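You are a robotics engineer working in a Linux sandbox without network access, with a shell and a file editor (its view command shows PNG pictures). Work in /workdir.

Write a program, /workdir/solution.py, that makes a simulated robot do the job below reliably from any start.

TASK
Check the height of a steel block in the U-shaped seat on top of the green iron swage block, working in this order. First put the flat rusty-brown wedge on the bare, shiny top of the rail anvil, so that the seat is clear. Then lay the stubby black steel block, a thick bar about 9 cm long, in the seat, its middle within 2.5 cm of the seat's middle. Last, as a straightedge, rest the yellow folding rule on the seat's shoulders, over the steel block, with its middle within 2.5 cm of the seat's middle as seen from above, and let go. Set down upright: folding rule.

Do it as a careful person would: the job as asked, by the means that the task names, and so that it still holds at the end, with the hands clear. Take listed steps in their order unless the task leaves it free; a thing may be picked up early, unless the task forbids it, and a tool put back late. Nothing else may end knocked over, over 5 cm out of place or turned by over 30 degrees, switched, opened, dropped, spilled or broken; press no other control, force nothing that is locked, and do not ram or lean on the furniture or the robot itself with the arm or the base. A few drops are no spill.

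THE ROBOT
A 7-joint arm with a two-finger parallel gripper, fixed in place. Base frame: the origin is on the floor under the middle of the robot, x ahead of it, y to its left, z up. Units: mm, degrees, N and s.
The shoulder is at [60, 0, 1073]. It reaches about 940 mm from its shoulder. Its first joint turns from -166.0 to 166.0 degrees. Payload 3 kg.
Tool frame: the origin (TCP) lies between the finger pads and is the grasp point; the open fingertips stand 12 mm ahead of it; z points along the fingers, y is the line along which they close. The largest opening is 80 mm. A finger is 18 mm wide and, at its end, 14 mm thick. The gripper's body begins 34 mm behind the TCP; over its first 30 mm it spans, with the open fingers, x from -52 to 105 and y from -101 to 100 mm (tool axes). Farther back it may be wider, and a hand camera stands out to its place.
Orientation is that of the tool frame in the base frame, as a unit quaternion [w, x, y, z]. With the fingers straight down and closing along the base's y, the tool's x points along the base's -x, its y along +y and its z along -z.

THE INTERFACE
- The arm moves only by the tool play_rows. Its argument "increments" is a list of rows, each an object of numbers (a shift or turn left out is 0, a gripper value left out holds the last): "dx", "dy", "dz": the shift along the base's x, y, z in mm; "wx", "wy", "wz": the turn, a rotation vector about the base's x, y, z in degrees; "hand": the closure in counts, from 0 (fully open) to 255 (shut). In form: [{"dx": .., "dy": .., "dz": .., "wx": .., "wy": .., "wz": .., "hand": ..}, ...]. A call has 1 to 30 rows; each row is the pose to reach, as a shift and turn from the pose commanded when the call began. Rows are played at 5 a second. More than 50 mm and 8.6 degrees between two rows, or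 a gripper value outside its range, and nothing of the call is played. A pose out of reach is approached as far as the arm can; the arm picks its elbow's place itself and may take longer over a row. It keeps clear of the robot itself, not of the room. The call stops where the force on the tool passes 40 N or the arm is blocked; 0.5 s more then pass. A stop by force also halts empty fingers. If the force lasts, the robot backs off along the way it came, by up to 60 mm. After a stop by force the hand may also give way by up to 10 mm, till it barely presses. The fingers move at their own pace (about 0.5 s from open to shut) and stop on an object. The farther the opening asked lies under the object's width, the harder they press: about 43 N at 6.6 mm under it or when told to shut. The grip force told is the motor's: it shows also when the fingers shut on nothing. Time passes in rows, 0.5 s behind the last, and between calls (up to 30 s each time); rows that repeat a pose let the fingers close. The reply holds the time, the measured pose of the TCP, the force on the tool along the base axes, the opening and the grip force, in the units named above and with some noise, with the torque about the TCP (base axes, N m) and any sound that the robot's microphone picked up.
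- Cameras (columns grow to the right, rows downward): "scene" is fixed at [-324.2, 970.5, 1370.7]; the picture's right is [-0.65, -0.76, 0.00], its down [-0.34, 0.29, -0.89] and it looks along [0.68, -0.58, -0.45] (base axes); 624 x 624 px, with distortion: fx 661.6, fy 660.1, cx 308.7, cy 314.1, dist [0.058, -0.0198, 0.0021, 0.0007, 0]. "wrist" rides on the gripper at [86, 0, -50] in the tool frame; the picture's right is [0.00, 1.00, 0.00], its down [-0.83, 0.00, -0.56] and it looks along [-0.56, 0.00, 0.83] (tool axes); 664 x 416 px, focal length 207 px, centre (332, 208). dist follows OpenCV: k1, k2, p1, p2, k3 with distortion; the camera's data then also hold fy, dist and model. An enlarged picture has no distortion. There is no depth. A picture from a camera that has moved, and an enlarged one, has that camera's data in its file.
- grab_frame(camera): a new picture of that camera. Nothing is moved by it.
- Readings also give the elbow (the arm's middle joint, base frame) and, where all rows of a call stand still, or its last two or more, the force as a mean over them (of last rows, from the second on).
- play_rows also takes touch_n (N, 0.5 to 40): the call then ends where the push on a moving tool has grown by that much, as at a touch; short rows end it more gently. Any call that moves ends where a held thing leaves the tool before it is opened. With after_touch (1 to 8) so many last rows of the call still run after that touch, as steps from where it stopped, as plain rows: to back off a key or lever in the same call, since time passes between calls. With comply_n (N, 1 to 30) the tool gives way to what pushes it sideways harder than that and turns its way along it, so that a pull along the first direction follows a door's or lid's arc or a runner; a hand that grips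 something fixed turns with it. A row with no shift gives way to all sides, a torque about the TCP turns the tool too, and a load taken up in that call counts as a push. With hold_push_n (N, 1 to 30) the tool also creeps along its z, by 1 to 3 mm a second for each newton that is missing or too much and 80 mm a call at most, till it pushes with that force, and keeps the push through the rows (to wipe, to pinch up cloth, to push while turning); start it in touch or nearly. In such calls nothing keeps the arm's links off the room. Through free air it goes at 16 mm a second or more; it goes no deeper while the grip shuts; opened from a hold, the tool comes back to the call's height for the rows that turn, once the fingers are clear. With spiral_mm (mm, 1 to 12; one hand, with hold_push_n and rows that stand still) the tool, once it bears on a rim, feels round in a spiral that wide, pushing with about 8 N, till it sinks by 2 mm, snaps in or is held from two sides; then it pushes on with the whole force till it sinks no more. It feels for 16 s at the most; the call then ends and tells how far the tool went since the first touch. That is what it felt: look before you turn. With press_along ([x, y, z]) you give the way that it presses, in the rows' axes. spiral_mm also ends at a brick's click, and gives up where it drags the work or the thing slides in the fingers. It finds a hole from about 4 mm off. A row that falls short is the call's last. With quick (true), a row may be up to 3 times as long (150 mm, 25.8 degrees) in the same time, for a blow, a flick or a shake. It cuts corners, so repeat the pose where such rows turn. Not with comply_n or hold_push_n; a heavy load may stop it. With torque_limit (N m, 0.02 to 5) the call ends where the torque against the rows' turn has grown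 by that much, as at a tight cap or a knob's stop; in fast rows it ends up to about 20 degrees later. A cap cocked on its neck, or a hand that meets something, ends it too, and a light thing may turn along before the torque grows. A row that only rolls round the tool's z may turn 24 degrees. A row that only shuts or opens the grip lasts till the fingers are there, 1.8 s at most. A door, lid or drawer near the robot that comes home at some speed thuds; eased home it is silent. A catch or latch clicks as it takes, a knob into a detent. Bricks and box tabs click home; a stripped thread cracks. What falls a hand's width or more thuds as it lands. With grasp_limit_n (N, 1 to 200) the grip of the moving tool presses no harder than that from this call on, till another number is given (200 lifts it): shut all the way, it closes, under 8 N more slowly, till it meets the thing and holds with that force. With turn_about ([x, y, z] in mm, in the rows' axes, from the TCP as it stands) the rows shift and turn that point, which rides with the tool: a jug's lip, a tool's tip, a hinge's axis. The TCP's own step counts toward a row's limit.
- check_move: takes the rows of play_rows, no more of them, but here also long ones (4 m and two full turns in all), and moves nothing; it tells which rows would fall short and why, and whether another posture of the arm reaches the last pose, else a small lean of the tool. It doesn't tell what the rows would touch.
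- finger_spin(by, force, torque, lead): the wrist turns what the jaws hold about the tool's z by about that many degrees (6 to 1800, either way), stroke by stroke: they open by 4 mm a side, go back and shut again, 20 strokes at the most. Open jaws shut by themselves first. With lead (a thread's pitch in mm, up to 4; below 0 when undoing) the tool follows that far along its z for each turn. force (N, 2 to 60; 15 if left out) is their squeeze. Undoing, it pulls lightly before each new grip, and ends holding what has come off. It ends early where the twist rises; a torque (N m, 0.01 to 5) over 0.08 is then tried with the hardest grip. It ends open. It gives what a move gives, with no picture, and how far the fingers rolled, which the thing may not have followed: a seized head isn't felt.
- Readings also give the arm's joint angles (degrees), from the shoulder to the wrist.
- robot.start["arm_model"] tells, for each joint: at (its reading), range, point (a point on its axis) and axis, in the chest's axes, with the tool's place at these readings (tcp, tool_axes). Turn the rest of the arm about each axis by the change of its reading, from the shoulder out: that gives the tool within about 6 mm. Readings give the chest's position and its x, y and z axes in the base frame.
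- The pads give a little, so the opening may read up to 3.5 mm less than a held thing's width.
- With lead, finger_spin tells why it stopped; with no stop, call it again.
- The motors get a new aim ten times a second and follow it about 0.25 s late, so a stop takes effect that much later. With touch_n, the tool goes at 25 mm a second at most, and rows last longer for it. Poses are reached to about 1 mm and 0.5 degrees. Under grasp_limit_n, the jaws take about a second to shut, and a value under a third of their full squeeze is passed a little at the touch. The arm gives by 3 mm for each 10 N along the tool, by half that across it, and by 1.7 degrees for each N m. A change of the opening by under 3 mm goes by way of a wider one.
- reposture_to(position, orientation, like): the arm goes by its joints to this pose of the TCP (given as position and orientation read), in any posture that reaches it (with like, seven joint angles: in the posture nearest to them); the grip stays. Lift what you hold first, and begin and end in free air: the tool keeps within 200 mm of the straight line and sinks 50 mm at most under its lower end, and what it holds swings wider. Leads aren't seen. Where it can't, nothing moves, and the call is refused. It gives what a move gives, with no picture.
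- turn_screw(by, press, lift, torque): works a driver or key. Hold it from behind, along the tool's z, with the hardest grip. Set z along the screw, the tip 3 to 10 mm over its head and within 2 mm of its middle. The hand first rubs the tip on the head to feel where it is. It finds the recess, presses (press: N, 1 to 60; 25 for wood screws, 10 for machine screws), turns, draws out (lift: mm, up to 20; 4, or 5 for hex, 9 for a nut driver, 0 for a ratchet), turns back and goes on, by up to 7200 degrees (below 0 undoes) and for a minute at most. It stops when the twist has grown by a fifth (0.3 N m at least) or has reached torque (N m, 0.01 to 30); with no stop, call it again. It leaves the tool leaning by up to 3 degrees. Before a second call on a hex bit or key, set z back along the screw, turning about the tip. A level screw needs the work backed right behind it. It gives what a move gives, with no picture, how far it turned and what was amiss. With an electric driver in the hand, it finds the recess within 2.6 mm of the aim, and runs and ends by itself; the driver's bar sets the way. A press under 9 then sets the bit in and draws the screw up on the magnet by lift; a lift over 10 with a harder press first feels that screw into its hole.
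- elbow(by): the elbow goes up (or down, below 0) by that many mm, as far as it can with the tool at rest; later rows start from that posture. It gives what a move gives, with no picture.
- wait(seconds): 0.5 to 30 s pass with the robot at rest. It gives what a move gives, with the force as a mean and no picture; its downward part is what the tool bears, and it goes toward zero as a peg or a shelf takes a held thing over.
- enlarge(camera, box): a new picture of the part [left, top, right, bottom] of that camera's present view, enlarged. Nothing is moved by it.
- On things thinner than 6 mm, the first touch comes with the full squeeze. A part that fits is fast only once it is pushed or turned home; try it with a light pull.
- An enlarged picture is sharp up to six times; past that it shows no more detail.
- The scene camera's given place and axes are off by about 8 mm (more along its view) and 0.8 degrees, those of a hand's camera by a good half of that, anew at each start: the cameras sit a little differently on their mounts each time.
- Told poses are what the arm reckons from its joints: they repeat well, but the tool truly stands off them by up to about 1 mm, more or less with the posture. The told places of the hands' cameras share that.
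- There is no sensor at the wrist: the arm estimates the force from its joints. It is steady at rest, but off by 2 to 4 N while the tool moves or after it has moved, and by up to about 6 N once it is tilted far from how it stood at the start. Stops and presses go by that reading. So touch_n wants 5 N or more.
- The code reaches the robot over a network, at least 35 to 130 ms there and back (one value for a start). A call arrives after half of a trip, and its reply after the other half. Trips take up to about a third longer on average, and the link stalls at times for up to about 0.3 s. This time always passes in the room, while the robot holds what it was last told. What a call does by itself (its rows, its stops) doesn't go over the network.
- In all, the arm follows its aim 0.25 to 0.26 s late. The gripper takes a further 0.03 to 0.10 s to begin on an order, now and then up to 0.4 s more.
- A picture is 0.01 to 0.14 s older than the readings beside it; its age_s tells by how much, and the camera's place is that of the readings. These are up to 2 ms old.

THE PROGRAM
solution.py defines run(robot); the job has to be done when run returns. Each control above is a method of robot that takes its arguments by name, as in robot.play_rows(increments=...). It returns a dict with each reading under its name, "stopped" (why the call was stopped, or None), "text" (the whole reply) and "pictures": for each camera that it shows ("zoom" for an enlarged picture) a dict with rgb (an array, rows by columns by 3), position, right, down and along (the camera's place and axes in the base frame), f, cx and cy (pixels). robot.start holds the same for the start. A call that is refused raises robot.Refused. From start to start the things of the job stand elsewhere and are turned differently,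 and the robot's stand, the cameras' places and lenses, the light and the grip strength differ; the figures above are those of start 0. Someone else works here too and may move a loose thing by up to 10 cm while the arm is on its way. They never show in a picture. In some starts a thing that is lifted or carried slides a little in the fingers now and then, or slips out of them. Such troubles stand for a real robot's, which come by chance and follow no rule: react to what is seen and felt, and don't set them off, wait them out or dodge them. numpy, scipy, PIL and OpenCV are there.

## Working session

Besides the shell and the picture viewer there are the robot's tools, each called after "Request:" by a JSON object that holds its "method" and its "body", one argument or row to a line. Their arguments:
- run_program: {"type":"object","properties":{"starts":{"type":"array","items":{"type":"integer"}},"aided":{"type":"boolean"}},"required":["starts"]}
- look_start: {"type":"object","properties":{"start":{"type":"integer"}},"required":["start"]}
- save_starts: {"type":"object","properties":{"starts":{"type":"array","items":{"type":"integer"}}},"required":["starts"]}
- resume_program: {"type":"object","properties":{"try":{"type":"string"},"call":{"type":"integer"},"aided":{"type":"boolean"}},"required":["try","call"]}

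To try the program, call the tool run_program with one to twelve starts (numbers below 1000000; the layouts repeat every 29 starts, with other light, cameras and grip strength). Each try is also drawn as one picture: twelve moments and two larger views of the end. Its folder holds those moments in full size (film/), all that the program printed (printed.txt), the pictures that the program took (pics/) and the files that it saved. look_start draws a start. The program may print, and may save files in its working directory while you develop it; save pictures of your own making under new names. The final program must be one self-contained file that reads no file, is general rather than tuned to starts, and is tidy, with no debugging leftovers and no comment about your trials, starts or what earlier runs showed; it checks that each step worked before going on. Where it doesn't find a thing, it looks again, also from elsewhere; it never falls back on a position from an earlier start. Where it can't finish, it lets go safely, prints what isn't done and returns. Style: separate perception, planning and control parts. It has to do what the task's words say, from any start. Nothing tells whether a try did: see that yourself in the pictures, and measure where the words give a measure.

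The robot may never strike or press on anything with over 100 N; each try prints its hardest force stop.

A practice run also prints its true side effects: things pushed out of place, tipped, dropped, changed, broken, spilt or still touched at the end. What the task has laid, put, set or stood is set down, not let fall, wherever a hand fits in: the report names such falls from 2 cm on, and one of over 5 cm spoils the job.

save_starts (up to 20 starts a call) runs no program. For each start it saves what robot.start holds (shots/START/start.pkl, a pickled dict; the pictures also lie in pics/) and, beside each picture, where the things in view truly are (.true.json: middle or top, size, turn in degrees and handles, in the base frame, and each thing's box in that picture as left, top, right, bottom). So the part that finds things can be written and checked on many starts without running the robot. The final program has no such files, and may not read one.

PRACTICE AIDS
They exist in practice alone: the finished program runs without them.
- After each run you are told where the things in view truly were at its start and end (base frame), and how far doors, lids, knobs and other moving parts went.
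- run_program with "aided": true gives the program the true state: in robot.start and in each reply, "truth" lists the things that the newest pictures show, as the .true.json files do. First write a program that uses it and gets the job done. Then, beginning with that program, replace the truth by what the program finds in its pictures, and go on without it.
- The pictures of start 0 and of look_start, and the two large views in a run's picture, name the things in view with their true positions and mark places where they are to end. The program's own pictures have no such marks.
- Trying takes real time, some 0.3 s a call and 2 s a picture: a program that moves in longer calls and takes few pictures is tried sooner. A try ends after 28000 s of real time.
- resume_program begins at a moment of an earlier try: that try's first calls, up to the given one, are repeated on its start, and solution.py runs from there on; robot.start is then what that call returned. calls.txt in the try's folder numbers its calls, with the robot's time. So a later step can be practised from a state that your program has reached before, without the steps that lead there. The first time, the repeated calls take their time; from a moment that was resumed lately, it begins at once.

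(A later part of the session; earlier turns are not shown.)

View /workdir/v/sc0.png

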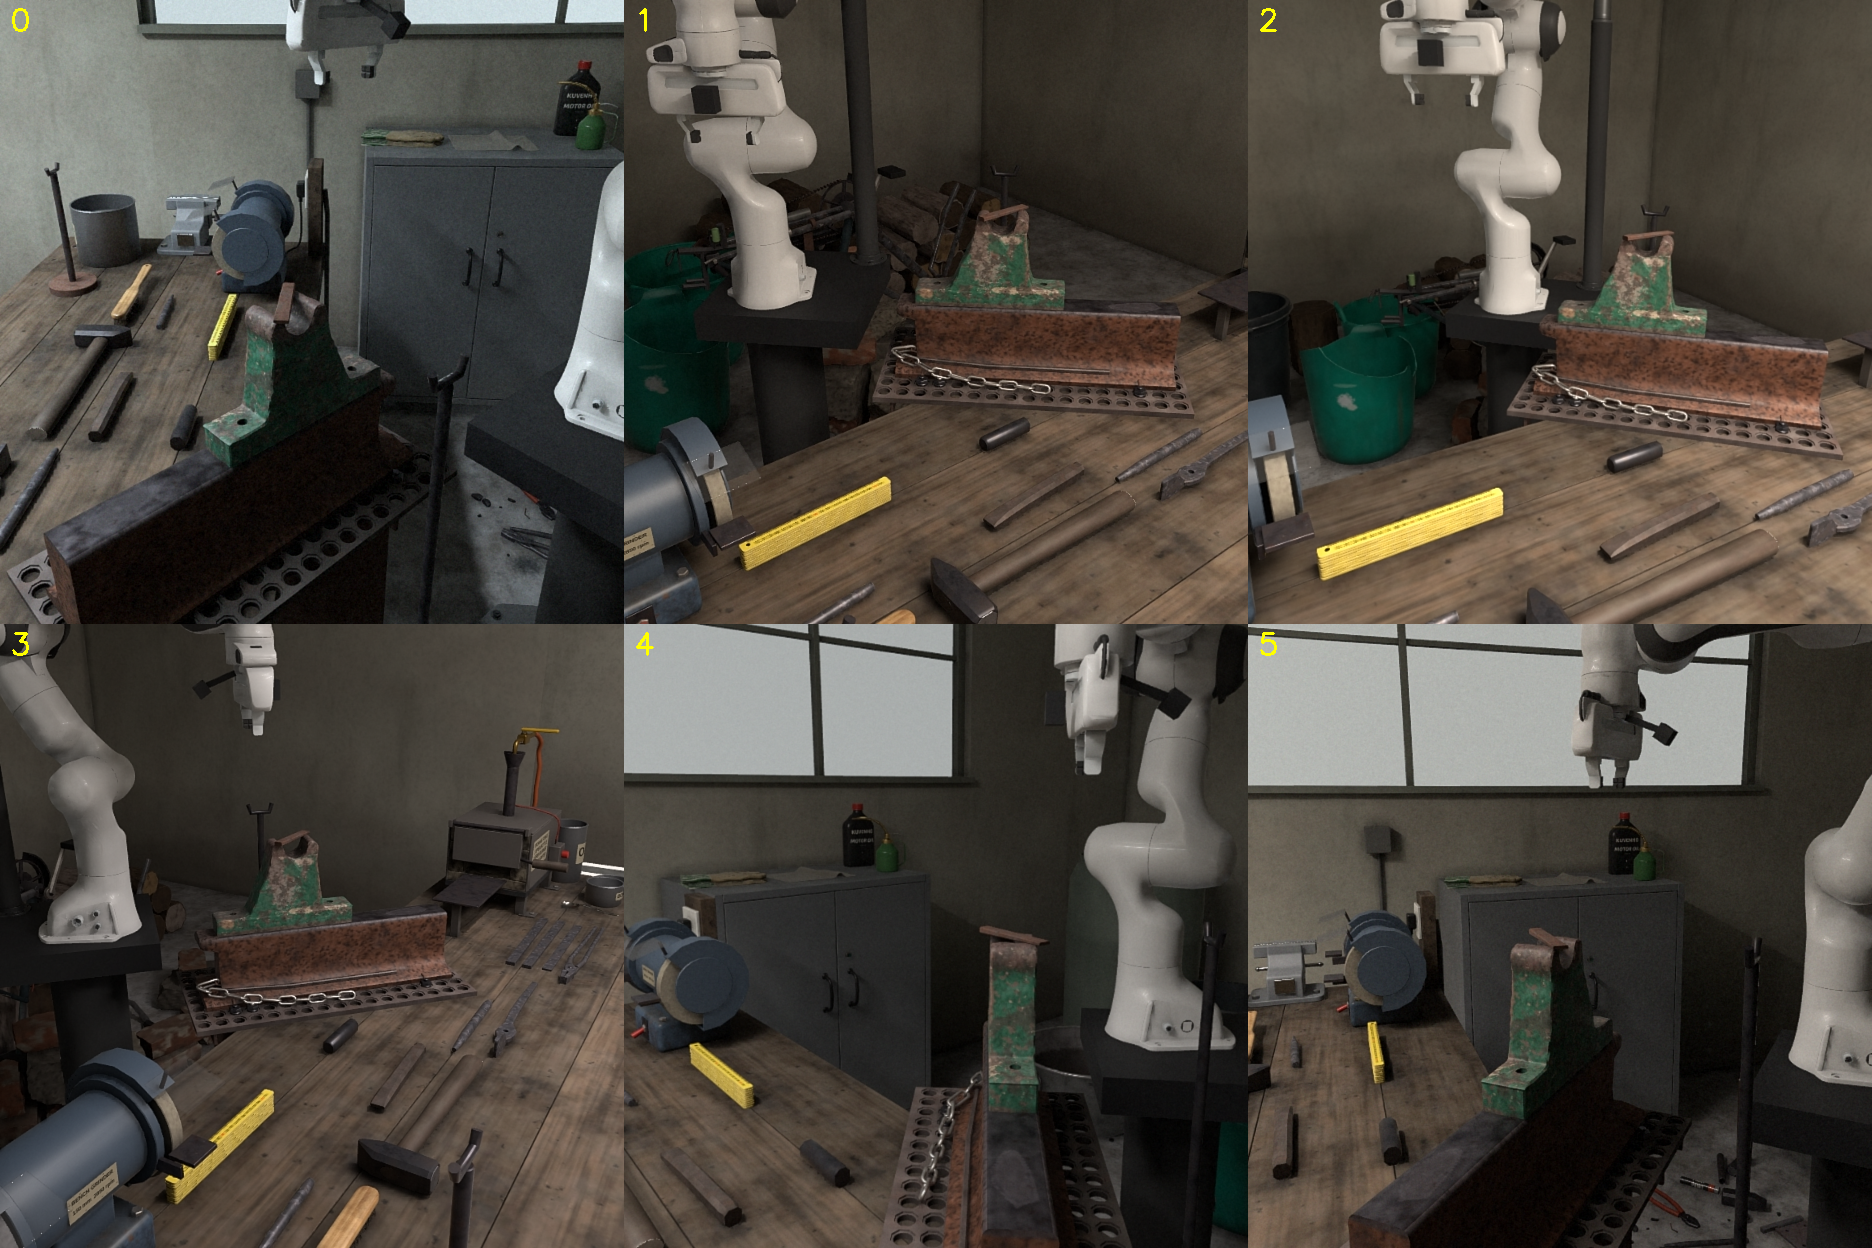

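View /workdir/v/sc1.png

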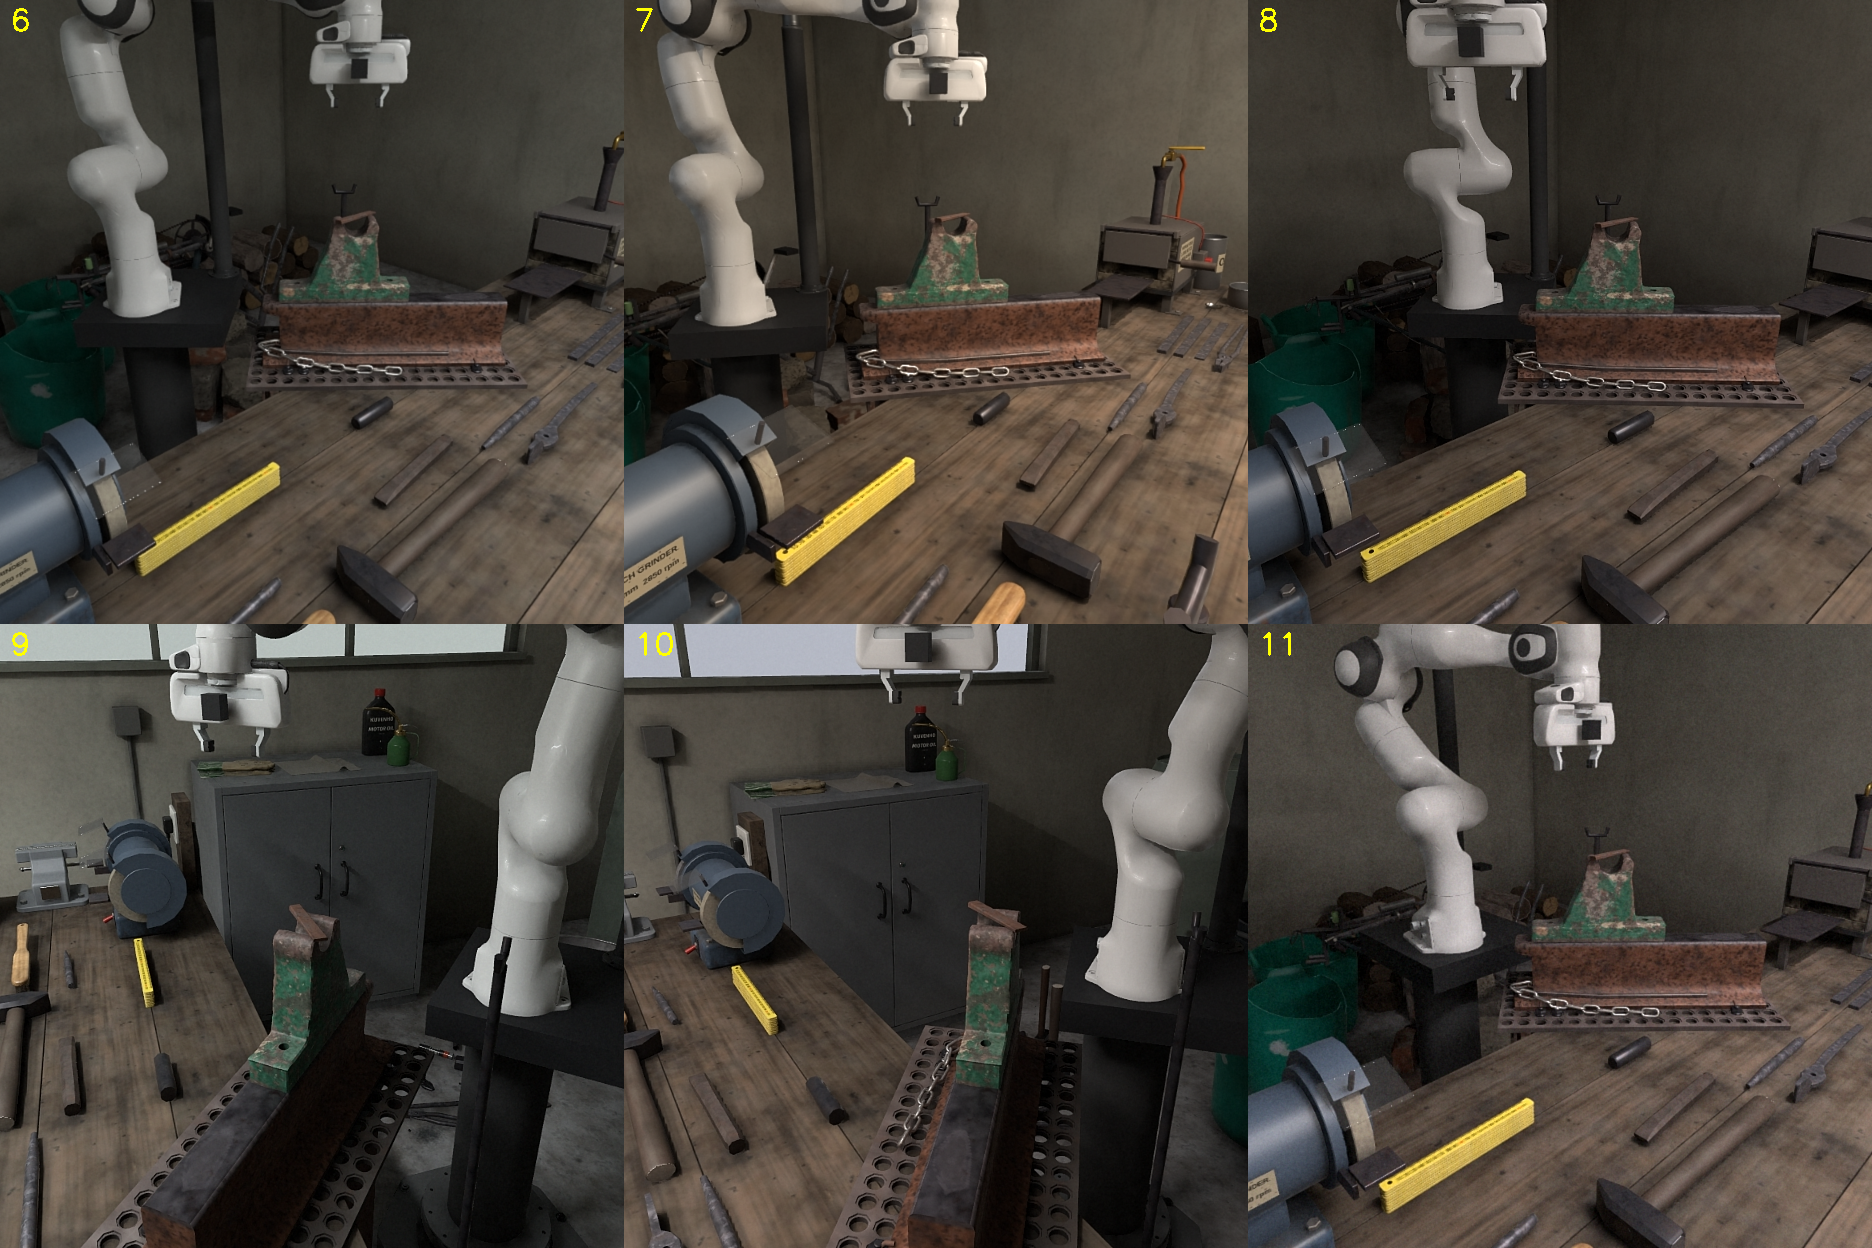

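```bash
cd /workdir; python3 - <<'E'
import cv2,numpy as np,pickle
ims=[]
for i in range(0,12):
    im=cv2.imread(f'shots/{i}/pics/000_wrist.png')
    cv2.putText(im,str(i),(10,30),0,1,(0,255,255),2)
    ims.append(im)
cv2.imwrite('v/wr.png',np.vstack([np.hstack(ims[k:k+3]) for k in range(0,12,3)]))
for i in range(20):
    s=pickle.load(open(f'shots/{i}/start.pkl','rb'))
    w=s['pictures']['wrist']; c=s['pictures']['scene']
    print(i,s['chest position'],s['joint angles'],w['f'],w['rgb'].shape,w.get('dist'),c['f'],c.get('model'),c.get('dist'))
E
```

```text
0 [-0.0, -0.1, 1073.1] [30.9, -21.4, 2.7, 115.8, 1.0, 85.6, 33.3] 207.3 (416, 664, 3) None 661.6 radial [ 0.058  -0.0198  0.0021  0.0007  0.    ]
1 [0.0, -0.1, 1072.9] [12.7, -37.8, 1.9, 137.3, 1.2, 80.4, 13.9] 207.3 (416, 664, 3) None 800.0 radial [ 0.058  -0.0198  0.0021  0.0007  0.    ]
2 [-0.0, -0.1, 1073.1] [0.5, -27.2, 3.5, 121.4, 1.6, 85.9, 3.6] 207.3 (416, 664, 3) None 591.2 radial [ 0.058  -0.0198  0.0021  0.0007  0.    ]
3 [0.0, 0.1, 1072.9] [-26.8, -33.4, -7.1, 130.2, -3.8, 82.9, -32.2] 207.3 (416, 664, 3) None 774.4 radial [ 0.058  -0.0198  0.0021  0.0007  0.    ]
4 [0.2, -0.0, 1073.0] [64.0, -22.3, 2.8, 120.1, 1.1, 82.2, 66.4] 207.3 (416, 664, 3) None 685.3 radial [ 0.058  -0.0198  0.0021  0.0007  0.    ]
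5 [0.0, -0.1, 1073.1] [17.6, -32.6, 3.8, 130.1, 2.1, 82.4, 20.5] 207.3 (416, 664, 3) None 672.7 radial [ 0.058  -0.0198  0.0021  0.0007  0.    ]
6 [0.1, -0.1, 1072.9] [67.8, -7.8, 21.7, 105.4, 2.9, 81.9, 88.9] 207.3 (416, 664, 3) None 541.8 radial [ 0.058  -0.0198  0.0021  0.0007  0.    ]
7 [-0.1, -0.1, 1073.0] [65.9, -11.5, 1.4, 112.6, 0.3, 79.0, 67.1] 207.3 (416, 664, 3) None 556.2 radial [ 0.058  -0.0198  0.0021  0.0007  0.    ]
8 [-0.0, 0.1, 1073.0] [16.3, -10.2, 1.5, 104.5, 0.3, 85.7, 17.8] 207.3 (416, 664, 3) None 565.4 radial [ 0.058  -0.0198  0.0021  0.0007  0.    ]
9 [0.2, -0.1, 1073.0] [-66.3, -12.2, -2.4, 117.0, -0.5, 75.2, -68.5] 207.3 (416, 664, 3) None 647.0 radial [ 0.058  -0.0198  0.0021  0.0007  0.    ]
10 [-0.0, 0.0, 1072.9] [-57.8, -27.5, -3.7, 119.0, -1.7, 88.5, -60.9] 207.3 (416, 664, 3) None 669.0 radial [ 0.058  -0.0198  0.0021  0.0007  0.    ]
11 [-0.0, 0.1, 1073.0] [17.4, -43.6, 4.9, 141.3, 3.4, 82.3, 20.6] 207.3 (416, 664, 3) None 556.8 radial [ 0.058  -0.0198  0.0021  0.0007  0.    ]
12 [-0.1, 0.2, 1073.1] [29.3, -22.1, 4.1, 116.2, 1.5, 85.9, 33.0] 207.3 (416, 664, 3) None 817.0 radial [ 0.058  -0.0198  0.0021  0.0007  0.    ]
13 [0.2, 0.1, 1072.7] [3.3, -25.9, 3.7, 114.9, 1.6, 90.9, 6.7] 207.3 (416, 664, 3) None 554.9 radial [ 0.058  -0.0198  0.0021  0.0007  0.    ]
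14 [0.0, -0.1, 1073.0] [-28.9, -37.9, -7.2, 132.4, -4.4, 85.1, -34.2] 207.3 (416, 664, 3) None 577.0 radial [ 0.058  -0.0198  0.0021  0.0007  0.    ]
15 [-0.0, 0.1, 1073.0] [1.2, -26.9, 1.6, 130.7, 0.8, 76.2, 2.4] 207.3 (416, 664, 3) None 590.7 radial [ 0.058  -0.0198  0.0021  0.0007  0.    ]
16 [0.1, -0.0, 1072.9] [-10.2, -11.9, -3.0, 108.8, -0.6, 83.2, -13.0] 207.3 (416, 664, 3) None 681.5 radial [ 0.058  -0.0198  0.0021  0.0007  0.    ]
17 [-0.3, -0.0, 1073.2] [49.6, -25.4, 4.1, 115.0, 1.6, 90.1, 53.5] 207.3 (416, 664, 3) None 510.3 radial [ 0.058  -0.0198  0.0021  0.0007  0.    ]
18 [-0.1, -0.1, 1073.0] [29.2, -41.3, 4.4, 139.7, 2.9, 81.5, 32.0] 207.3 (416, 664, 3) None 833.8 radial [ 0.058  -0.0198  0.0021  0.0007  0.    ]
19 [-0.1, -0.1, 1073.4] [46.0, -17.8, 1.9, 116.0, 0.5, 81.8, 47.7] 207.3 (416, 664, 3) None 570.5 radial [ 0.058  -0.0198  0.0021  0.0007  0.    ]
```

View /workdir/v/wr.png

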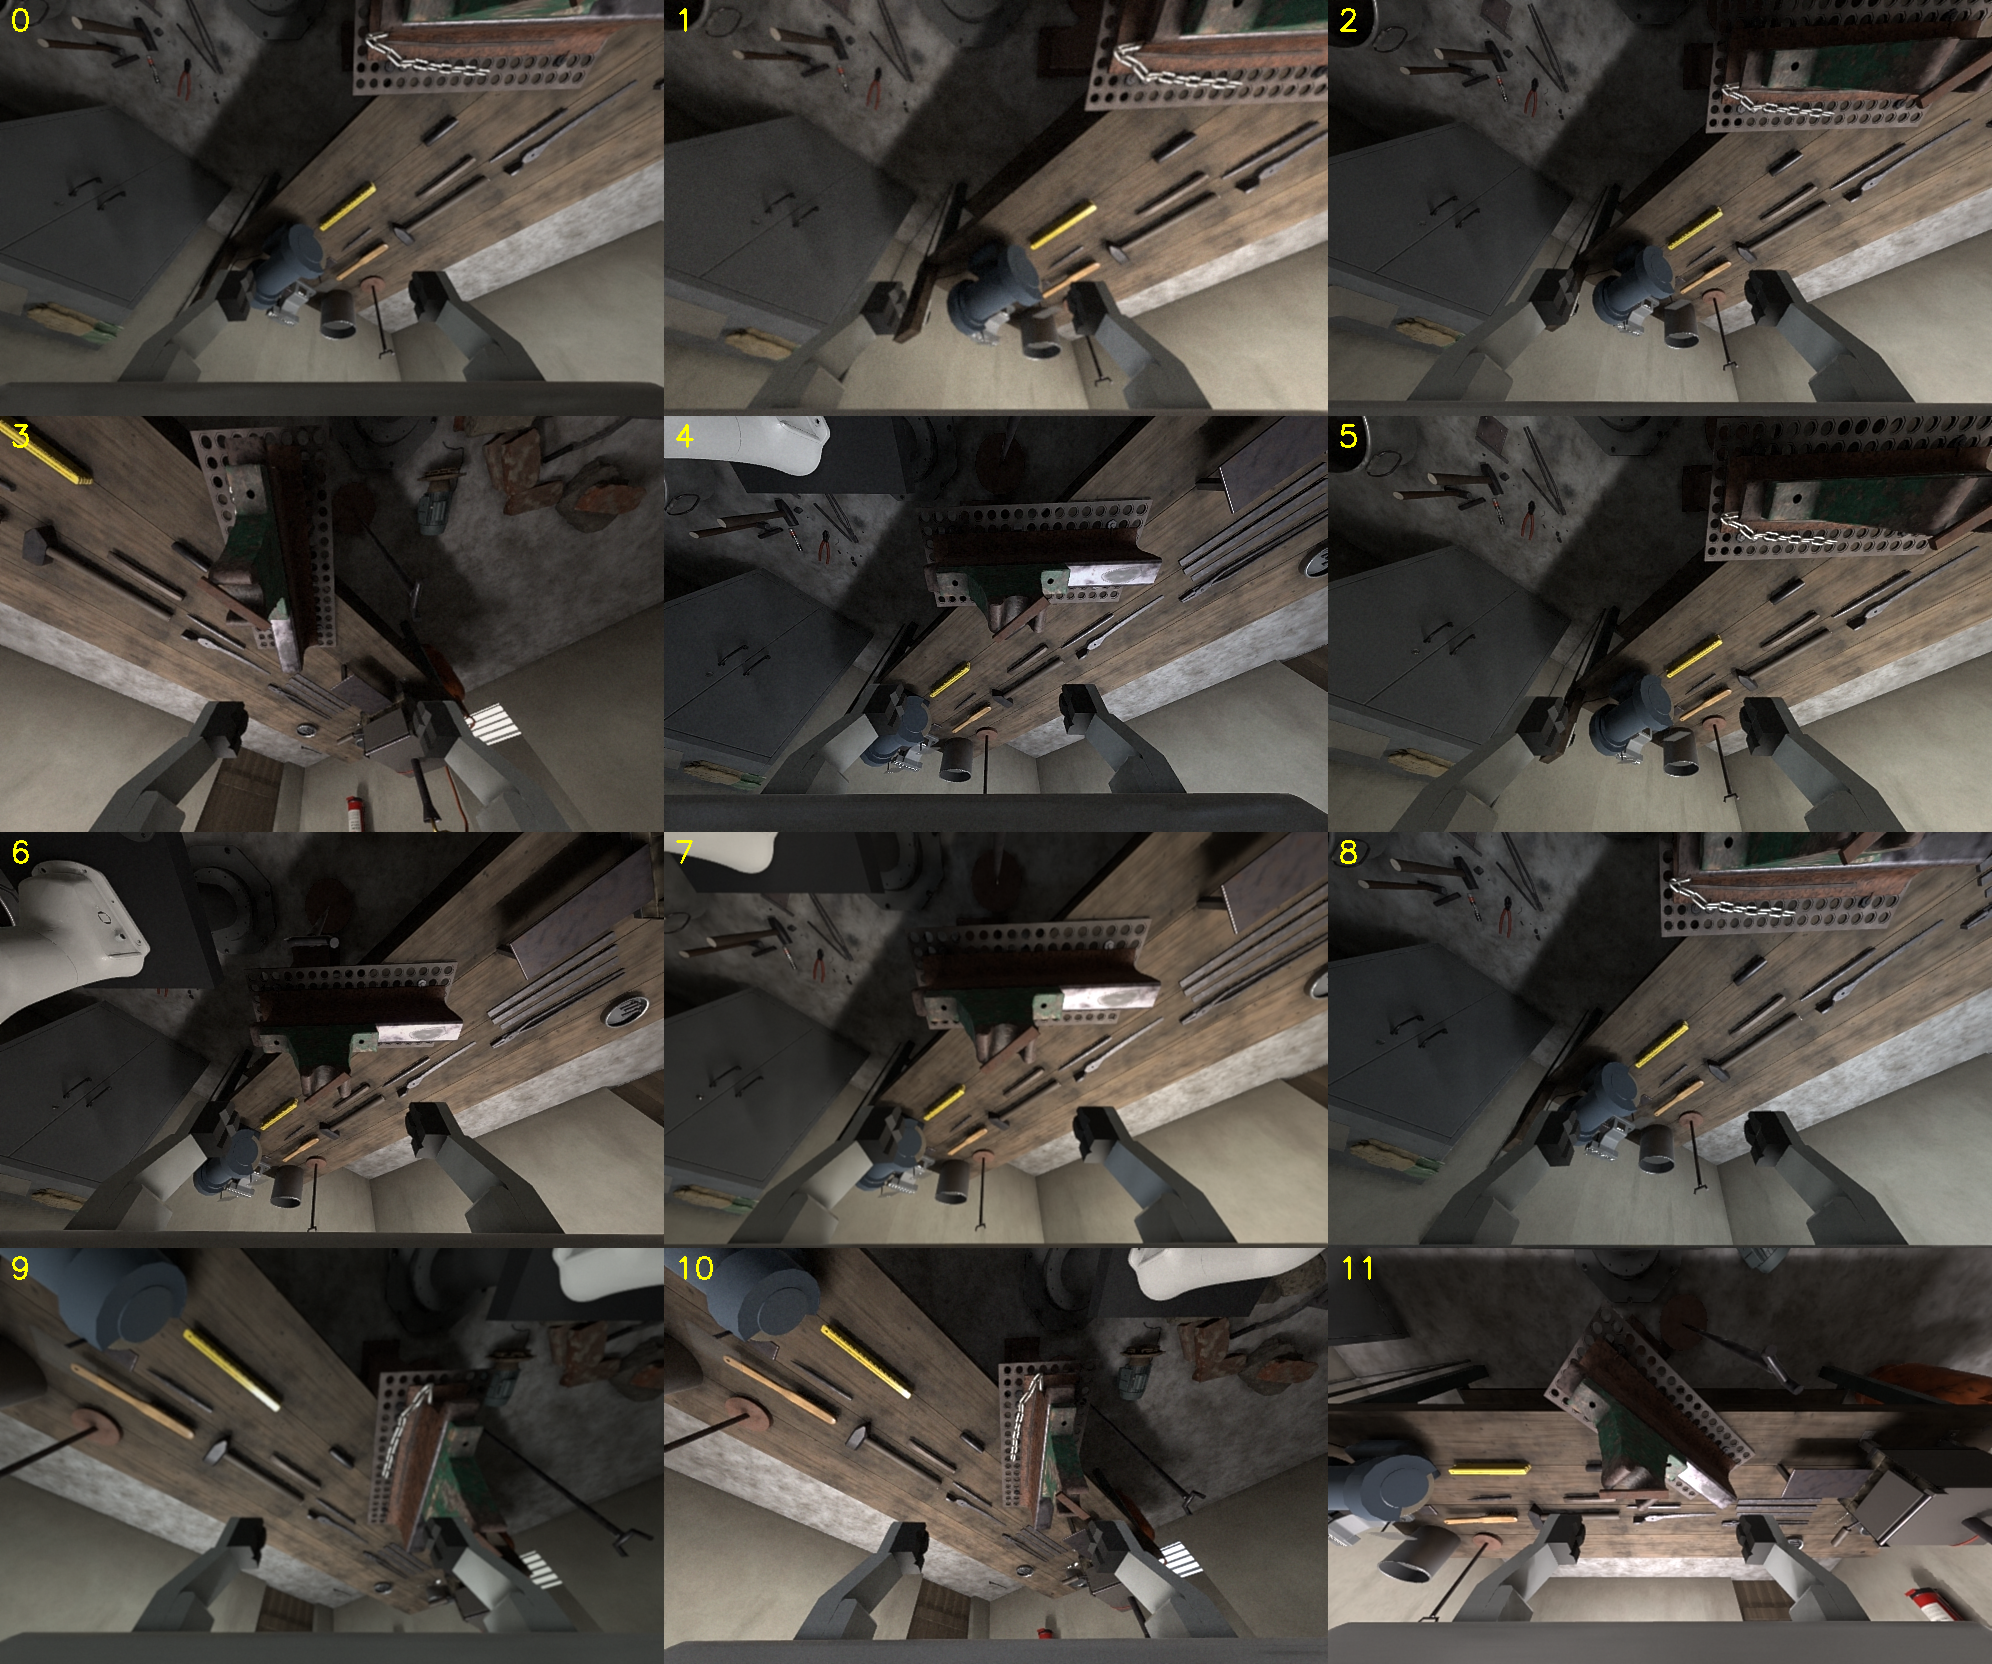

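```bash
cd /workdir; python3 - <<'E'
import pickle,numpy as np
from scipy.spatial.transform import Rotation as R
for i in range(20):
    s=pickle.load(open(f'shots/{i}/start.pkl','rb'))
    w=s['pictures']['wrist']; q=s['orientation']
    Rt=R.from_quat([*q[1:],q[0]]).as_matrix()
    print(i,np.round(Rt.T@(w['position']-s['position']),1),np.round(Rt.T@w['along'],3),np.round(Rt.T@w['right'],3))
E
cat > solution.py <<'E'
import numpy as np, pickle, time
from scipy.spatial.transform import Rotation as Rot
def rq(q): return Rot.from_quat([q[1],q[2],q[3],q[0]])
DOWN=Rot.from_quat([0,1,0,0])
class A:
    def __init__(s,r):
        s.r=r; s.p=np.array(r.start['position']); s.R=rq(r.start['orientation']); s.last=r.start
    def go(s,p,R,**k):
        p=np.array(p,float); d=p-s.p; w=(R*s.R.inv()).as_rotvec(degrees=True)
        n=max(1,int(np.ceil(max(np.linalg.norm(d)/40,np.linalg.norm(w)/8))))
        rows=[dict(zip(('dx','dy','dz','wx','wy','wz'),map(float,np.r_[d,w]*(i+1)/n))) for i in range(n)]
        t=time.time()
        o=s.r.play_rows(increments=rows,**k); s.p=p; s.R=R; s.last=o
        print('go',p.round(),o['position'],o['stopped'],list(o['pictures']),round(time.time()-t,2),o['joint angles'])
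        return o
def yaw(a): return Rot.from_euler('z',a,degrees=True)*DOWN
def run(robot):
    T={t['name']:t for t in robot.start['truth']['things']} if isinstance(robot.start['truth'],dict) else {t['name']:t for t in robot.start['truth']}
    a=A(robot); log=[]
    g=np.array(T['swage groove']['top']); by=T['swage groove']['yaw']
    def snap(target,half):
        o=robot.grab_frame(camera='wrist'); P=o['pictures']['wrist']
        d=np.array(target)-P['position']; z=d@P['along']
        u=P['cx']+P['f']*(d@P['right'])/z; v=P['cy']+P['f']*(d@P['down'])/z
        h=P['f']*half/z
        e=robot.enlarge(camera='wrist',box=[int(max(0,u-h)),int(max(0,v-h)),int(min(664,u+h)),int(min(416,v+h))])
        Z=e['pictures']['zoom']
        print(Z['rgb'].shape,Z['f'],Z['cx'],Z['cy'],Z['along'],P['along'],list(e))
        log.append((o,e))
    o=a.go(g+[0,0,140],yaw(by-90)); print(o['text'])
    snap(g+[0,0,20],80)
    o=a.go(g+[0,0,140],yaw(by)); snap(g+[0,0,20],80)
    o=a.go(g+[0,0,140],yaw(by+90)); snap(g+[0,0,20],80)
    ax=np.array([np.cos(np.radians(by-90)),np.sin(np.radians(by-90)),0])
    o=a.go(g+ax*150+[0,0,140],yaw(by+90)); 
    o=a.go(g+ax*150+[0,0,-20],yaw(by+90)); snap(g+[0,0,-20],100)
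    o=a.go(g+ax*150+[0,0,140],yaw(by+90)); 
    b=np.array(T['stubby steel bar']['centre'])
    o=a.go(b+[0,0,400],yaw(T['stubby steel bar']['yaw']-90));
    o=a.go(b+[0,0,130],yaw(T['stubby steel bar']['yaw']-90)); snap(b,80)
    b=np.array(T['folding rule']['centre'])
    o=a.go(b+[-50,0,200],yaw(T['folding rule']['yaw']-90)); snap(b,150)
    e=robot.enlarge(camera='scene',box=[300,170,450,320]); log.append((e,e))
    print(e['text'])
    pickle.dump(log,open('log.pkl','wb'))
E
```

```text
0 [ 86.   -0.2 -50.9] [-0.561  0.001  0.828] [0.002 1.    0.   ]
1 [ 86.3   0.1 -50.9] [-0.562  0.002  0.827] [ 0.     1.    -0.002]
2 [ 86.5   0.  -50.6] [-0.562  0.001  0.827] [-0.     1.    -0.001]
3 [ 86.2  -0.2 -51. ] [-0.561 -0.001  0.828] [-0.002  1.    -0.001]
4 [ 86.2  -0.3 -51.1] [-0.562 -0.001  0.827] [-0.     1.     0.002]
5 [ 86.2   0.3 -50.7] [-0.564 -0.     0.826] [-0.  1.  0.]
6 [ 86.3  -0.1 -50.9] [-0.562 -0.001  0.827] [-0.  1.  0.]
7 [ 86.3  -0.1 -50.8] [-0.564  0.     0.826] [-0.001  1.    -0.001]
8 [ 86.1   0.  -50.8] [-0.563 -0.     0.826] [-0.001  1.    -0.   ]
9 [ 86.    0.2 -51. ] [-0.562  0.001  0.827] [-0.     1.    -0.001]
10 [ 86.3   0.1 -51. ] [-0.562 -0.001  0.827] [0.    1.    0.002]
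11 [ 86.4   0.1 -50.8] [-0.563  0.002  0.827] [ 0.002  1.    -0.001]
12 [ 86.    0.  -50.9] [-0.561  0.     0.828] [ 0.  1. -0.]
13 [ 86.4  -0.2 -51.1] [-0.56  -0.002  0.828] [0.    1.    0.002]
14 [ 86.3   0.1 -50.8] [-0.562 -0.     0.827] [0.001 1.    0.001]
15 [ 86.3   0.2 -50.7] [-0.562 -0.     0.827] [0. 1. 0.]
16 [ 86.5   0.1 -50.7] [-0.562 -0.001  0.827] [-0.001  1.     0.001]
17 [ 86.1  -0.1 -50.8] [-0.559 -0.002  0.829] [-0.     1.     0.002]
18 [ 86.    0.3 -50.3] [-0.561  0.     0.828] [ 0.  1. -0.]
19 [ 86.2   0.  -50.8] [-0.56  -0.     0.828] [0. 1. 0.]
```

Request:
{"method": "run_program", "body": {
  "starts": [1],
  "aided": true
}}

```text
start 1: the program ran to its end; ended at 24 s after 22 calls; force stops 0; side effects: none; picture: runs/002_start1/film.png
truly, at the start (base frame, mm): rusty wedge middle [240.0, 516.0, 1019.0], turned 135.0 degrees; anvil face top [235.0, 735.0, 845.0], turned 92.0 degrees; stubby steel bar middle [477.0, 542.0, 718.0], turned 135.0 degrees; swage groove top [241.0, 515.0, 985.0], turned 92.0 degrees; folding rule middle [721.0, 297.0, 722.0], turned 135.0 degrees; swage block middle [241.0, 494.0, 931.0], turned 92.0 degrees
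truly, at the end (base frame, mm): rusty wedge middle [240.0, 516.0, 1019.0], turned 135.0 degrees; anvil face top [235.0, 735.0, 845.0], turned 92.0 degrees; stubby steel bar middle [477.0, 542.0, 718.0], turned 135.0 degrees; swage groove top [241.0, 515.0, 985.0], turned 92.0 degrees; folding rule middle [721.0, 297.0, 722.0], turned 135.0 degrees; swage block middle [241.0, 494.0, 931.0], turned 92.0 degrees; unhardened centre punch middle [880.0, 342.0, 712.0], turned 139.0 degrees; grinding wheel middle [884.0, 92.0, 840.0], turned to 0.0 degrees (shut 0.0, open 360.0); wire brush middle [976.0, 368.0, 725.0], turned 137.0 degrees; forging hammer middle [730.0, 611.0, 722.0], turned 135.0 degrees; grinder switch middle [942.0, 150.0, 732.0], turned to -25.0 degrees (shut -25.0, open 25.0); hand fuller middle [619.0, 597.0, 716.0], turned 138.0 degrees; chain link middle [314.0, 384.0, 738.0], turned to -1.0 degrees (shut 0.0, open 80.0); chain link middle [323.0, 415.0, 733.0], turned to 1.7 degrees (shut 0.0, open 80.0); chain link middle [298.0, 353.0, 742.0], turned to 5.3 degrees (shut 0.0, open 80.0); chain link middle [287.0, 328.0, 746.0], turned to -6.9 degrees (shut 0.0, open 80.0)
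truly, parts that move: chain link turns from 0 (shut) to 80 (open) degrees: -5 at the start, -5 to -5 on the way, -5 at the end; chain link turns from 0 (shut) to 80 (open) degrees: 2 at the start, 2 to 2 on the way, 2 at the end; chain link turns from 0 (shut) to 80 (open) degrees: 2.5 at the start, 2.5 to 2.5 on the way, 2.5 at the end; chain link turns from 0 (shut) to 80 (open) degrees: 1.7 at the start, 1.7 to 1.7 on the way, 1.7 at the end; chain link turns from 0 (shut) to 80 (open) degrees: -0.8 at the start, -0.8 to -0.8 on the way, -0.8 at the end; chain link turns from 0 (shut) to 80 (open) degrees: 2 at the start, 2 to 2 on the way, 2 at the end; chain link turns from 0 (shut) to 80 (open) degrees: -1 at the start, -1 to -1 on the way, -1 at the end; chain link turns from 0 (shut) to 80 (open) degrees: -3.7 at the start, -3.7 to -3.7 on the way, -3.7 at the end
go [ 241.  515. 1125.] [240.4, 515.0, 1124.9] None [] 0.95 [23.8, -3.4, 45.9, 113.2, 2.6, 69.1, 67.0]
time_s: 3.2
position: [240.4, 515.0, 1124.9]
orientation: [0.0, -0.015, 1.0, 0.0]
force: [1.7, 1.0, -0.6]
moment: [-0.19, 0.07, 0.04]
grip_width: 79.9
grip_force: 0.1
joint angles: [23.8, -3.4, 45.9, 113.2, 2.6, 69.1, 67.0]
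elbow: [72.0, 70.1, 1392.1]
joints allow a turn about the tool's z of: [50.0, -270.0]
chest position: [0.0, -0.1, 1072.9]
chest axes: [[1.0, 0.0001, 0.0], [-0.0001, 1.0, 0.0], [0.0, 0.0, 1.0]]
(416, 664, 3) 495.6 335.6 272.6 [ 0.5622  0.0189 -0.8268] [ 0.5622  0.0186 -0.8268] ['stopped', 'text', '2.39 times; it has an f, cx and cy of its own', 'truth', 'pictures']
go [ 241.  515. 1125.] [241.3, 515.0, 1125.2] None [] 0.84 [27.3, -3.1, 42.4, 113.2, 2.2, 69.1, -23.4]
(416, 664, 3) 492.7 333.2 273.4 [-0.0196  0.5635 -0.8259] [-0.0202  0.5633 -0.826 ] ['stopped', 'text', '2.38 times; it has an f, cx and cy of its own', 'truth', 'pictures']
go [ 241.  515. 1125.] [240.5, 514.9, 1125.2] None [] 0.86 [30.5, -3.0, 39.4, 113.2, 2.0, 69.2, -113.0]
(416, 664, 3) 492.7 333.2 273.4 [-0.5613 -0.0185 -0.8273] [-0.5613 -0.0192 -0.8273] ['stopped', 'text', '2.38 times; it has an f, cx and cy of its own', 'truth', 'pictures']
go [ 391.  520. 1125.] [391.1, 520.3, 1124.9] None [] 0.43 [26.5, 12.3, 34.3, 97.1, -7.2, 72.9, -119.8]
go [391. 520. 965.] [390.5, 520.7, 965.1] None [] 0.58 [28.0, 21.3, 32.0, 110.0, -14.1, 52.6, -115.1]
(416, 664, 3) 578.3 329.2 -164.3 [-0.5613 -0.0181 -0.8274] [-0.5613 -0.0183 -0.8274] ['stopped', 'text', '2.79 times; it has an f, cx and cy of its own', 'truth', 'pictures']
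go [ 391.  520. 1125.] [390.6, 519.8, 1125.1] None [] 0.44 [25.7, 12.2, 35.1, 97.3, -7.4, 72.8, -119.6]
go [ 477.  542. 1118.] [476.4, 542.1, 1118.2] None [] 1.13 [39.0, 24.6, 17.4, 78.9, -7.4, 77.6, 11.6]
go [477. 542. 848.] [477.1, 542.1, 847.9] None [] 0.78 [40.2, 40.4, 14.2, 94.9, -12.8, 46.2, 14.8]
(416, 664, 3) 513.3 332.0 289.7 [ 0.3988  0.3993 -0.8255] [ 0.3987  0.3993 -0.8256] ['stopped', 'text', '2.48 times; it has an f, cx and cy of its own', 'truth', 'pictures']
go [671. 297. 922.] [671.2, 296.5, 922.0] None [] 0.73 [15.9, 32.4, 11.6, 95.7, -7.6, 52.7, -14.8]
(416, 664, 3) 381.5 381.7 265.1 [ 0.398   0.3999 -0.8257] [ 0.3975  0.4003 -0.8257] ['stopped', 'text', '1.84 times; it has an f, cx and cy of its own', 'truth', 'pictures']
4.15 times; it has an f, cx and cy of its own
```

```bash
cd /workdir; ls -R runs/002_start1 | head -70; cat runs/002_start1/calls.txt | cut -c1-200 | head -30; python3 - <<'E'
import pickle,cv2,numpy as np
L=pickle.load(open('runs/002_start1/log.pkl','rb'))
ims=[e['pictures']['zoom']['rgb'][:,:,::-1] for o,e in L]
print([i.shape for i in ims])
cv2.imwrite('v/a.png',np.vstack([np.hstack(ims[0:2]),np.hstack(ims[2:4]),np.hstack(ims[4:6])]))
cv2.imwrite('v/b.png',ims[6])
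E
```

```text
runs/002_start1:
calls.txt
film
film.png
log.pkl
pics
printed.txt
solution.py

runs/002_start1/film:
00_0s.png
01_0s.png
02_6s.png
03_6s.png
04_11s.png
05_11s.png
06_19s.png
07_19s.png
08_24s.png
09_24s.png
10_24s.png
11_24s.png

runs/002_start1/pics:
000_scene.json
000_scene.png
000_wrist.json
000_wrist.png
002_wrist.json
002_wrist.png
003_zoom.json
003_zoom.png
006_wrist.json
006_wrist.png
007_zoom.json
007_zoom.png
009_wrist.json
009_wrist.png
010_zoom.json
010_zoom.png
014_wrist.json
014_wrist.png
015_zoom.json
015_zoom.png
020_wrist.json
020_wrist.png
021_zoom.json
021_zoom.png
023_wrist.json
023_wrist.png
024_zoom.json
024_zoom.png
026_zoom.json
026_zoom.png
1 3.2 s play_rows
2 3.3 s grab_frame
3 3.4 s enlarge
4 6.5 s play_rows
5 6.6 s grab_frame
6 6.7 s enlarge
7 9.8 s play_rows
8 9.9 s grab_frame
9 10.0 s enlarge
10 11.5 s play_rows
11 12.9 s play_rows
12 13.0 s grab_frame
13 13.2 s enlarge
14 14.6 s play_rows
15 18.9 s play_rows
16 20.9 s play_rows
17 21.0 s grab_frame
18 21.2 s enlarge
19 23.6 s play_rows
20 23.8 s grab_frame
21 23.9 s enlarge
22 24.0 s enlarge
[(416, 664, 3), (416, 664, 3), (416, 664, 3), (416, 664, 3), (416, 664, 3), (416, 664, 3), (624, 624, 3)]
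```

View /workdir/v/a.png

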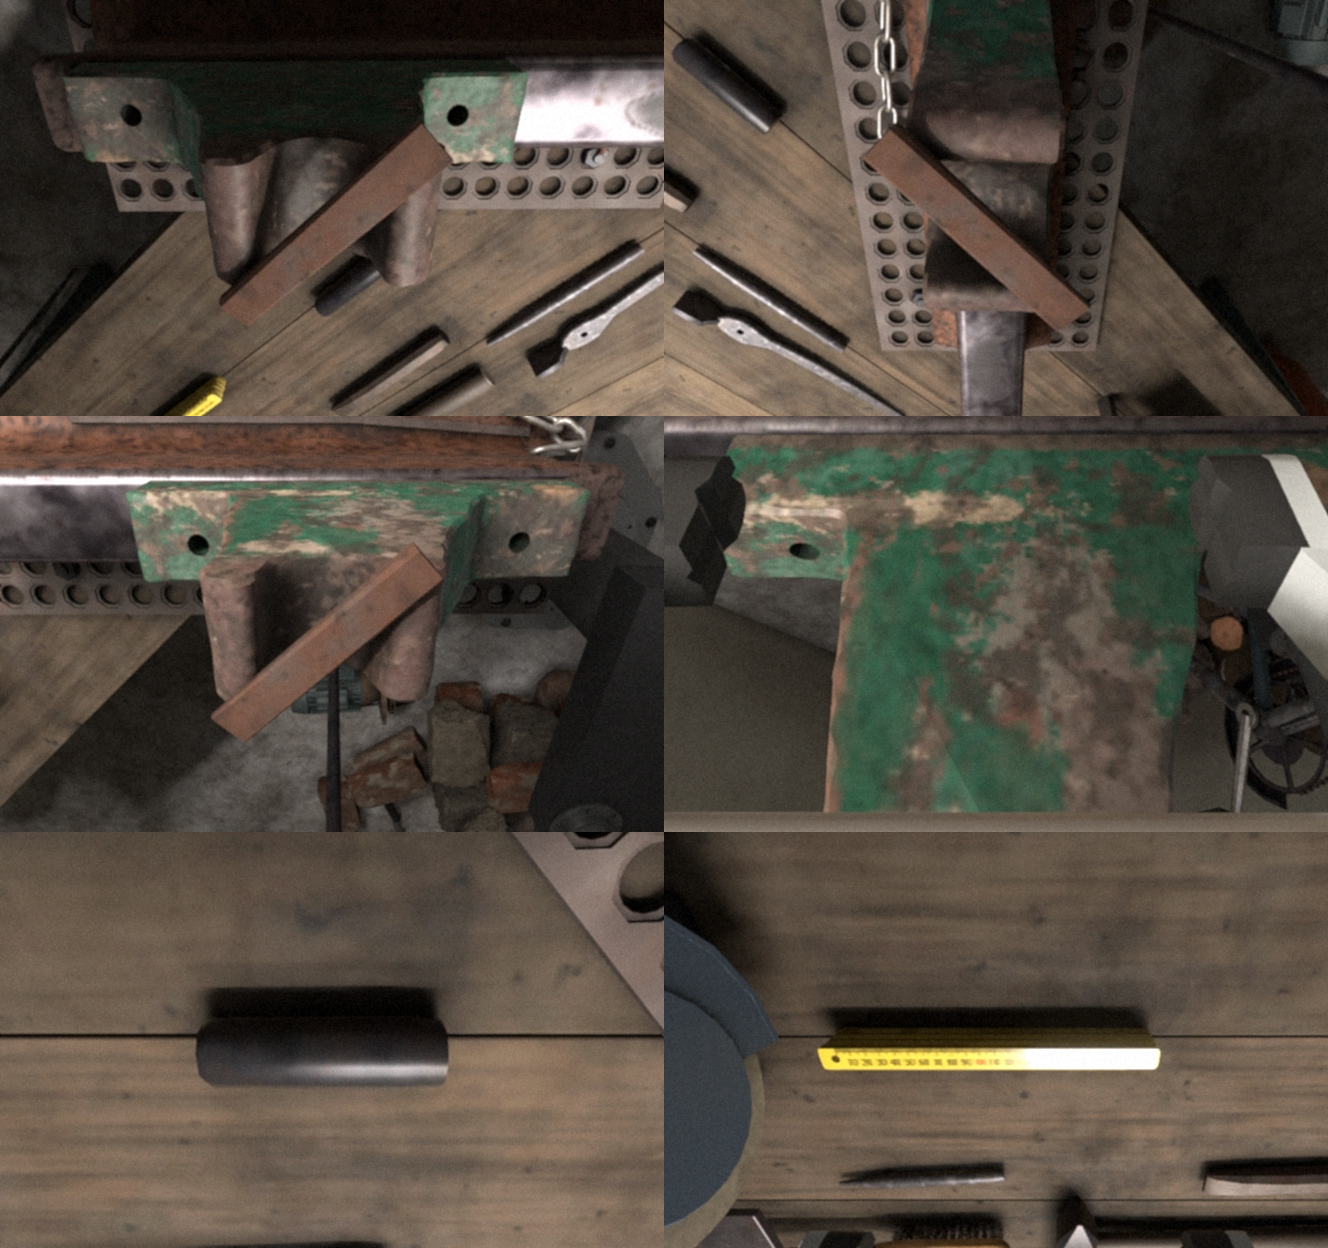

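View /workdir/v/b.png

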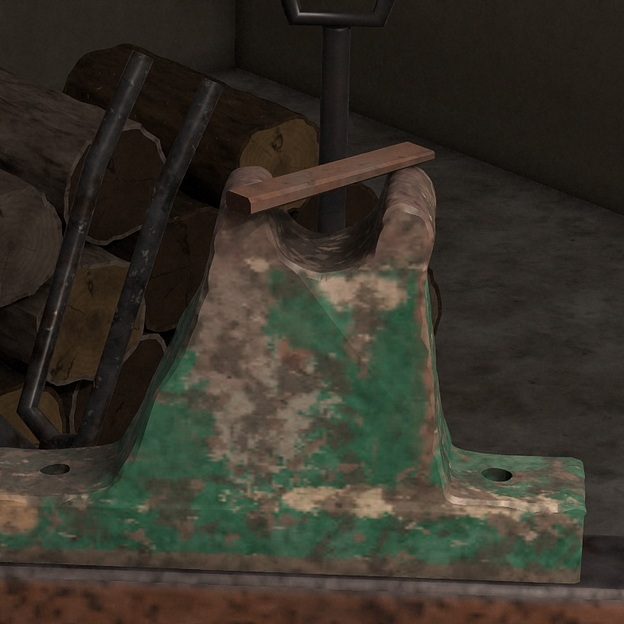

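```bash
cd /workdir; mkdir -p dev; cat > dev/kin.py <<'E'
import numpy as np
from scipy.spatial.transform import Rotation

def unit(v):
    v=np.asarray(v,float); return v/np.linalg.norm(v,axis=-1,keepdims=True)

class Kinematics:
    def __init__(self,start):
        model=start['arm_model']
        origin=np.array(start['chest position']); axes=np.array(start['chest axes'])
        self.rest=np.array(model['at']); self.limits=np.array(model['range'])
        self.points=origin+np.array(model['point'])@axes
        self.axes=unit(np.array(model['axis'])@axes)
        self.tcp=origin+np.array(model['tcp'])@axes
        self.tool=Rotation.from_matrix((np.array(model['tool_axes'])@axes).T).as_matrix()
    def chain(self,q):
        q=np.atleast_2d(q); n=len(q)
        rot=np.tile(np.eye(3),(n,1,1)); shift=np.zeros((n,3)); points=[];axes=[]
        for j in range(7):
            points.append(rot@self.points[j]+shift); axes.append(rot@self.axes[j])
            turn=Rotation.from_rotvec(np.radians(q[:,j]-self.rest[j])[:,None]*self.axes[j]).as_matrix()
            rot=rot@turn
            shift=points[-1]-rot@self.points[j]
        return np.stack(points,1),np.stack(axes,1),rot@self.tcp+shift,rot@self.tool
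    def spheres(self,q):
        p,a,tcp,tool=self.chain(q)
        out=[];rad=[]
        def add(c,r): out.append(c); rad.append(r)
        for side in (-45,0,45): add(p[:,3]+side*a[:,3],62)
        for back,side,r in ((330,0,60),(270,0,60),(220,0,58),(180,45,48),(140,75,36),(100,85,34),(55,88,38),(0,82,52),(0,30,55),(0,-10,52)):
            add(p[:,5]-back*a[:,4]+side*a[:,5],r)
        for back in (235,200,165,135): add(tcp-back*tool[:,:,2],50)
        return np.stack(out,1),np.array(rad)
E
python3 - <<'E'
import sys; sys.path.insert(0,'dev')
from kin import *
import pickle,cv2
ims=[]
for i in (6,7,11,1,13,19):
    s=pickle.load(open(f'shots/{i}/start.pkl','rb'))
    K=Kinematics(s); c,r=K.spheres(np.array(s['joint angles']))
    print(K.chain(np.array(s['joint angles']))[2],s['position'])
    P=s['pictures']['scene']; im=P['rgb'][:,:,::-1].copy()
    im=cv2.copyMakeBorder(im,100,0,0,0,0)
    for cc,rr in zip(c[0],r):
        d=cc-P['position']; z=d@P['along']
        cv2.circle(im,(int(P['cx']+P['f']*(d@P['right'])/z),int(100+P['cy']+P['f']*(d@P['down'])/z)),int(P['f']*rr/z),(0,255,0),1)
    ims.append(cv2.resize(im[:300,:450],None,fx=1.4,fy=1.4))
cv2.imwrite('v/a.png',np.vstack([np.hstack(ims[:3]),np.hstack(ims[3:])]))
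E
```

```text
[[  49.26943074  521.73048014 1216.5584309 ]] [49.1, 521.9, 1216.3]
[[ 250.85305071  460.0910996  1198.945883  ]] [251.4, 460.0, 1198.5]
[[ 354.01902809  131.85036114 1180.84000628]] [354.1, 131.7, 1181.6]
[[ 400.01269134   92.36711117 1184.13693036]] [400.1, 92.0, 1183.6]
[[ 463.39200871   58.58771689 1274.78097702]] [463.5, 58.4, 1275.0]
[[ 367.70843316  344.14444468 1219.31336917]] [368.0, 344.4, 1219.3]
```

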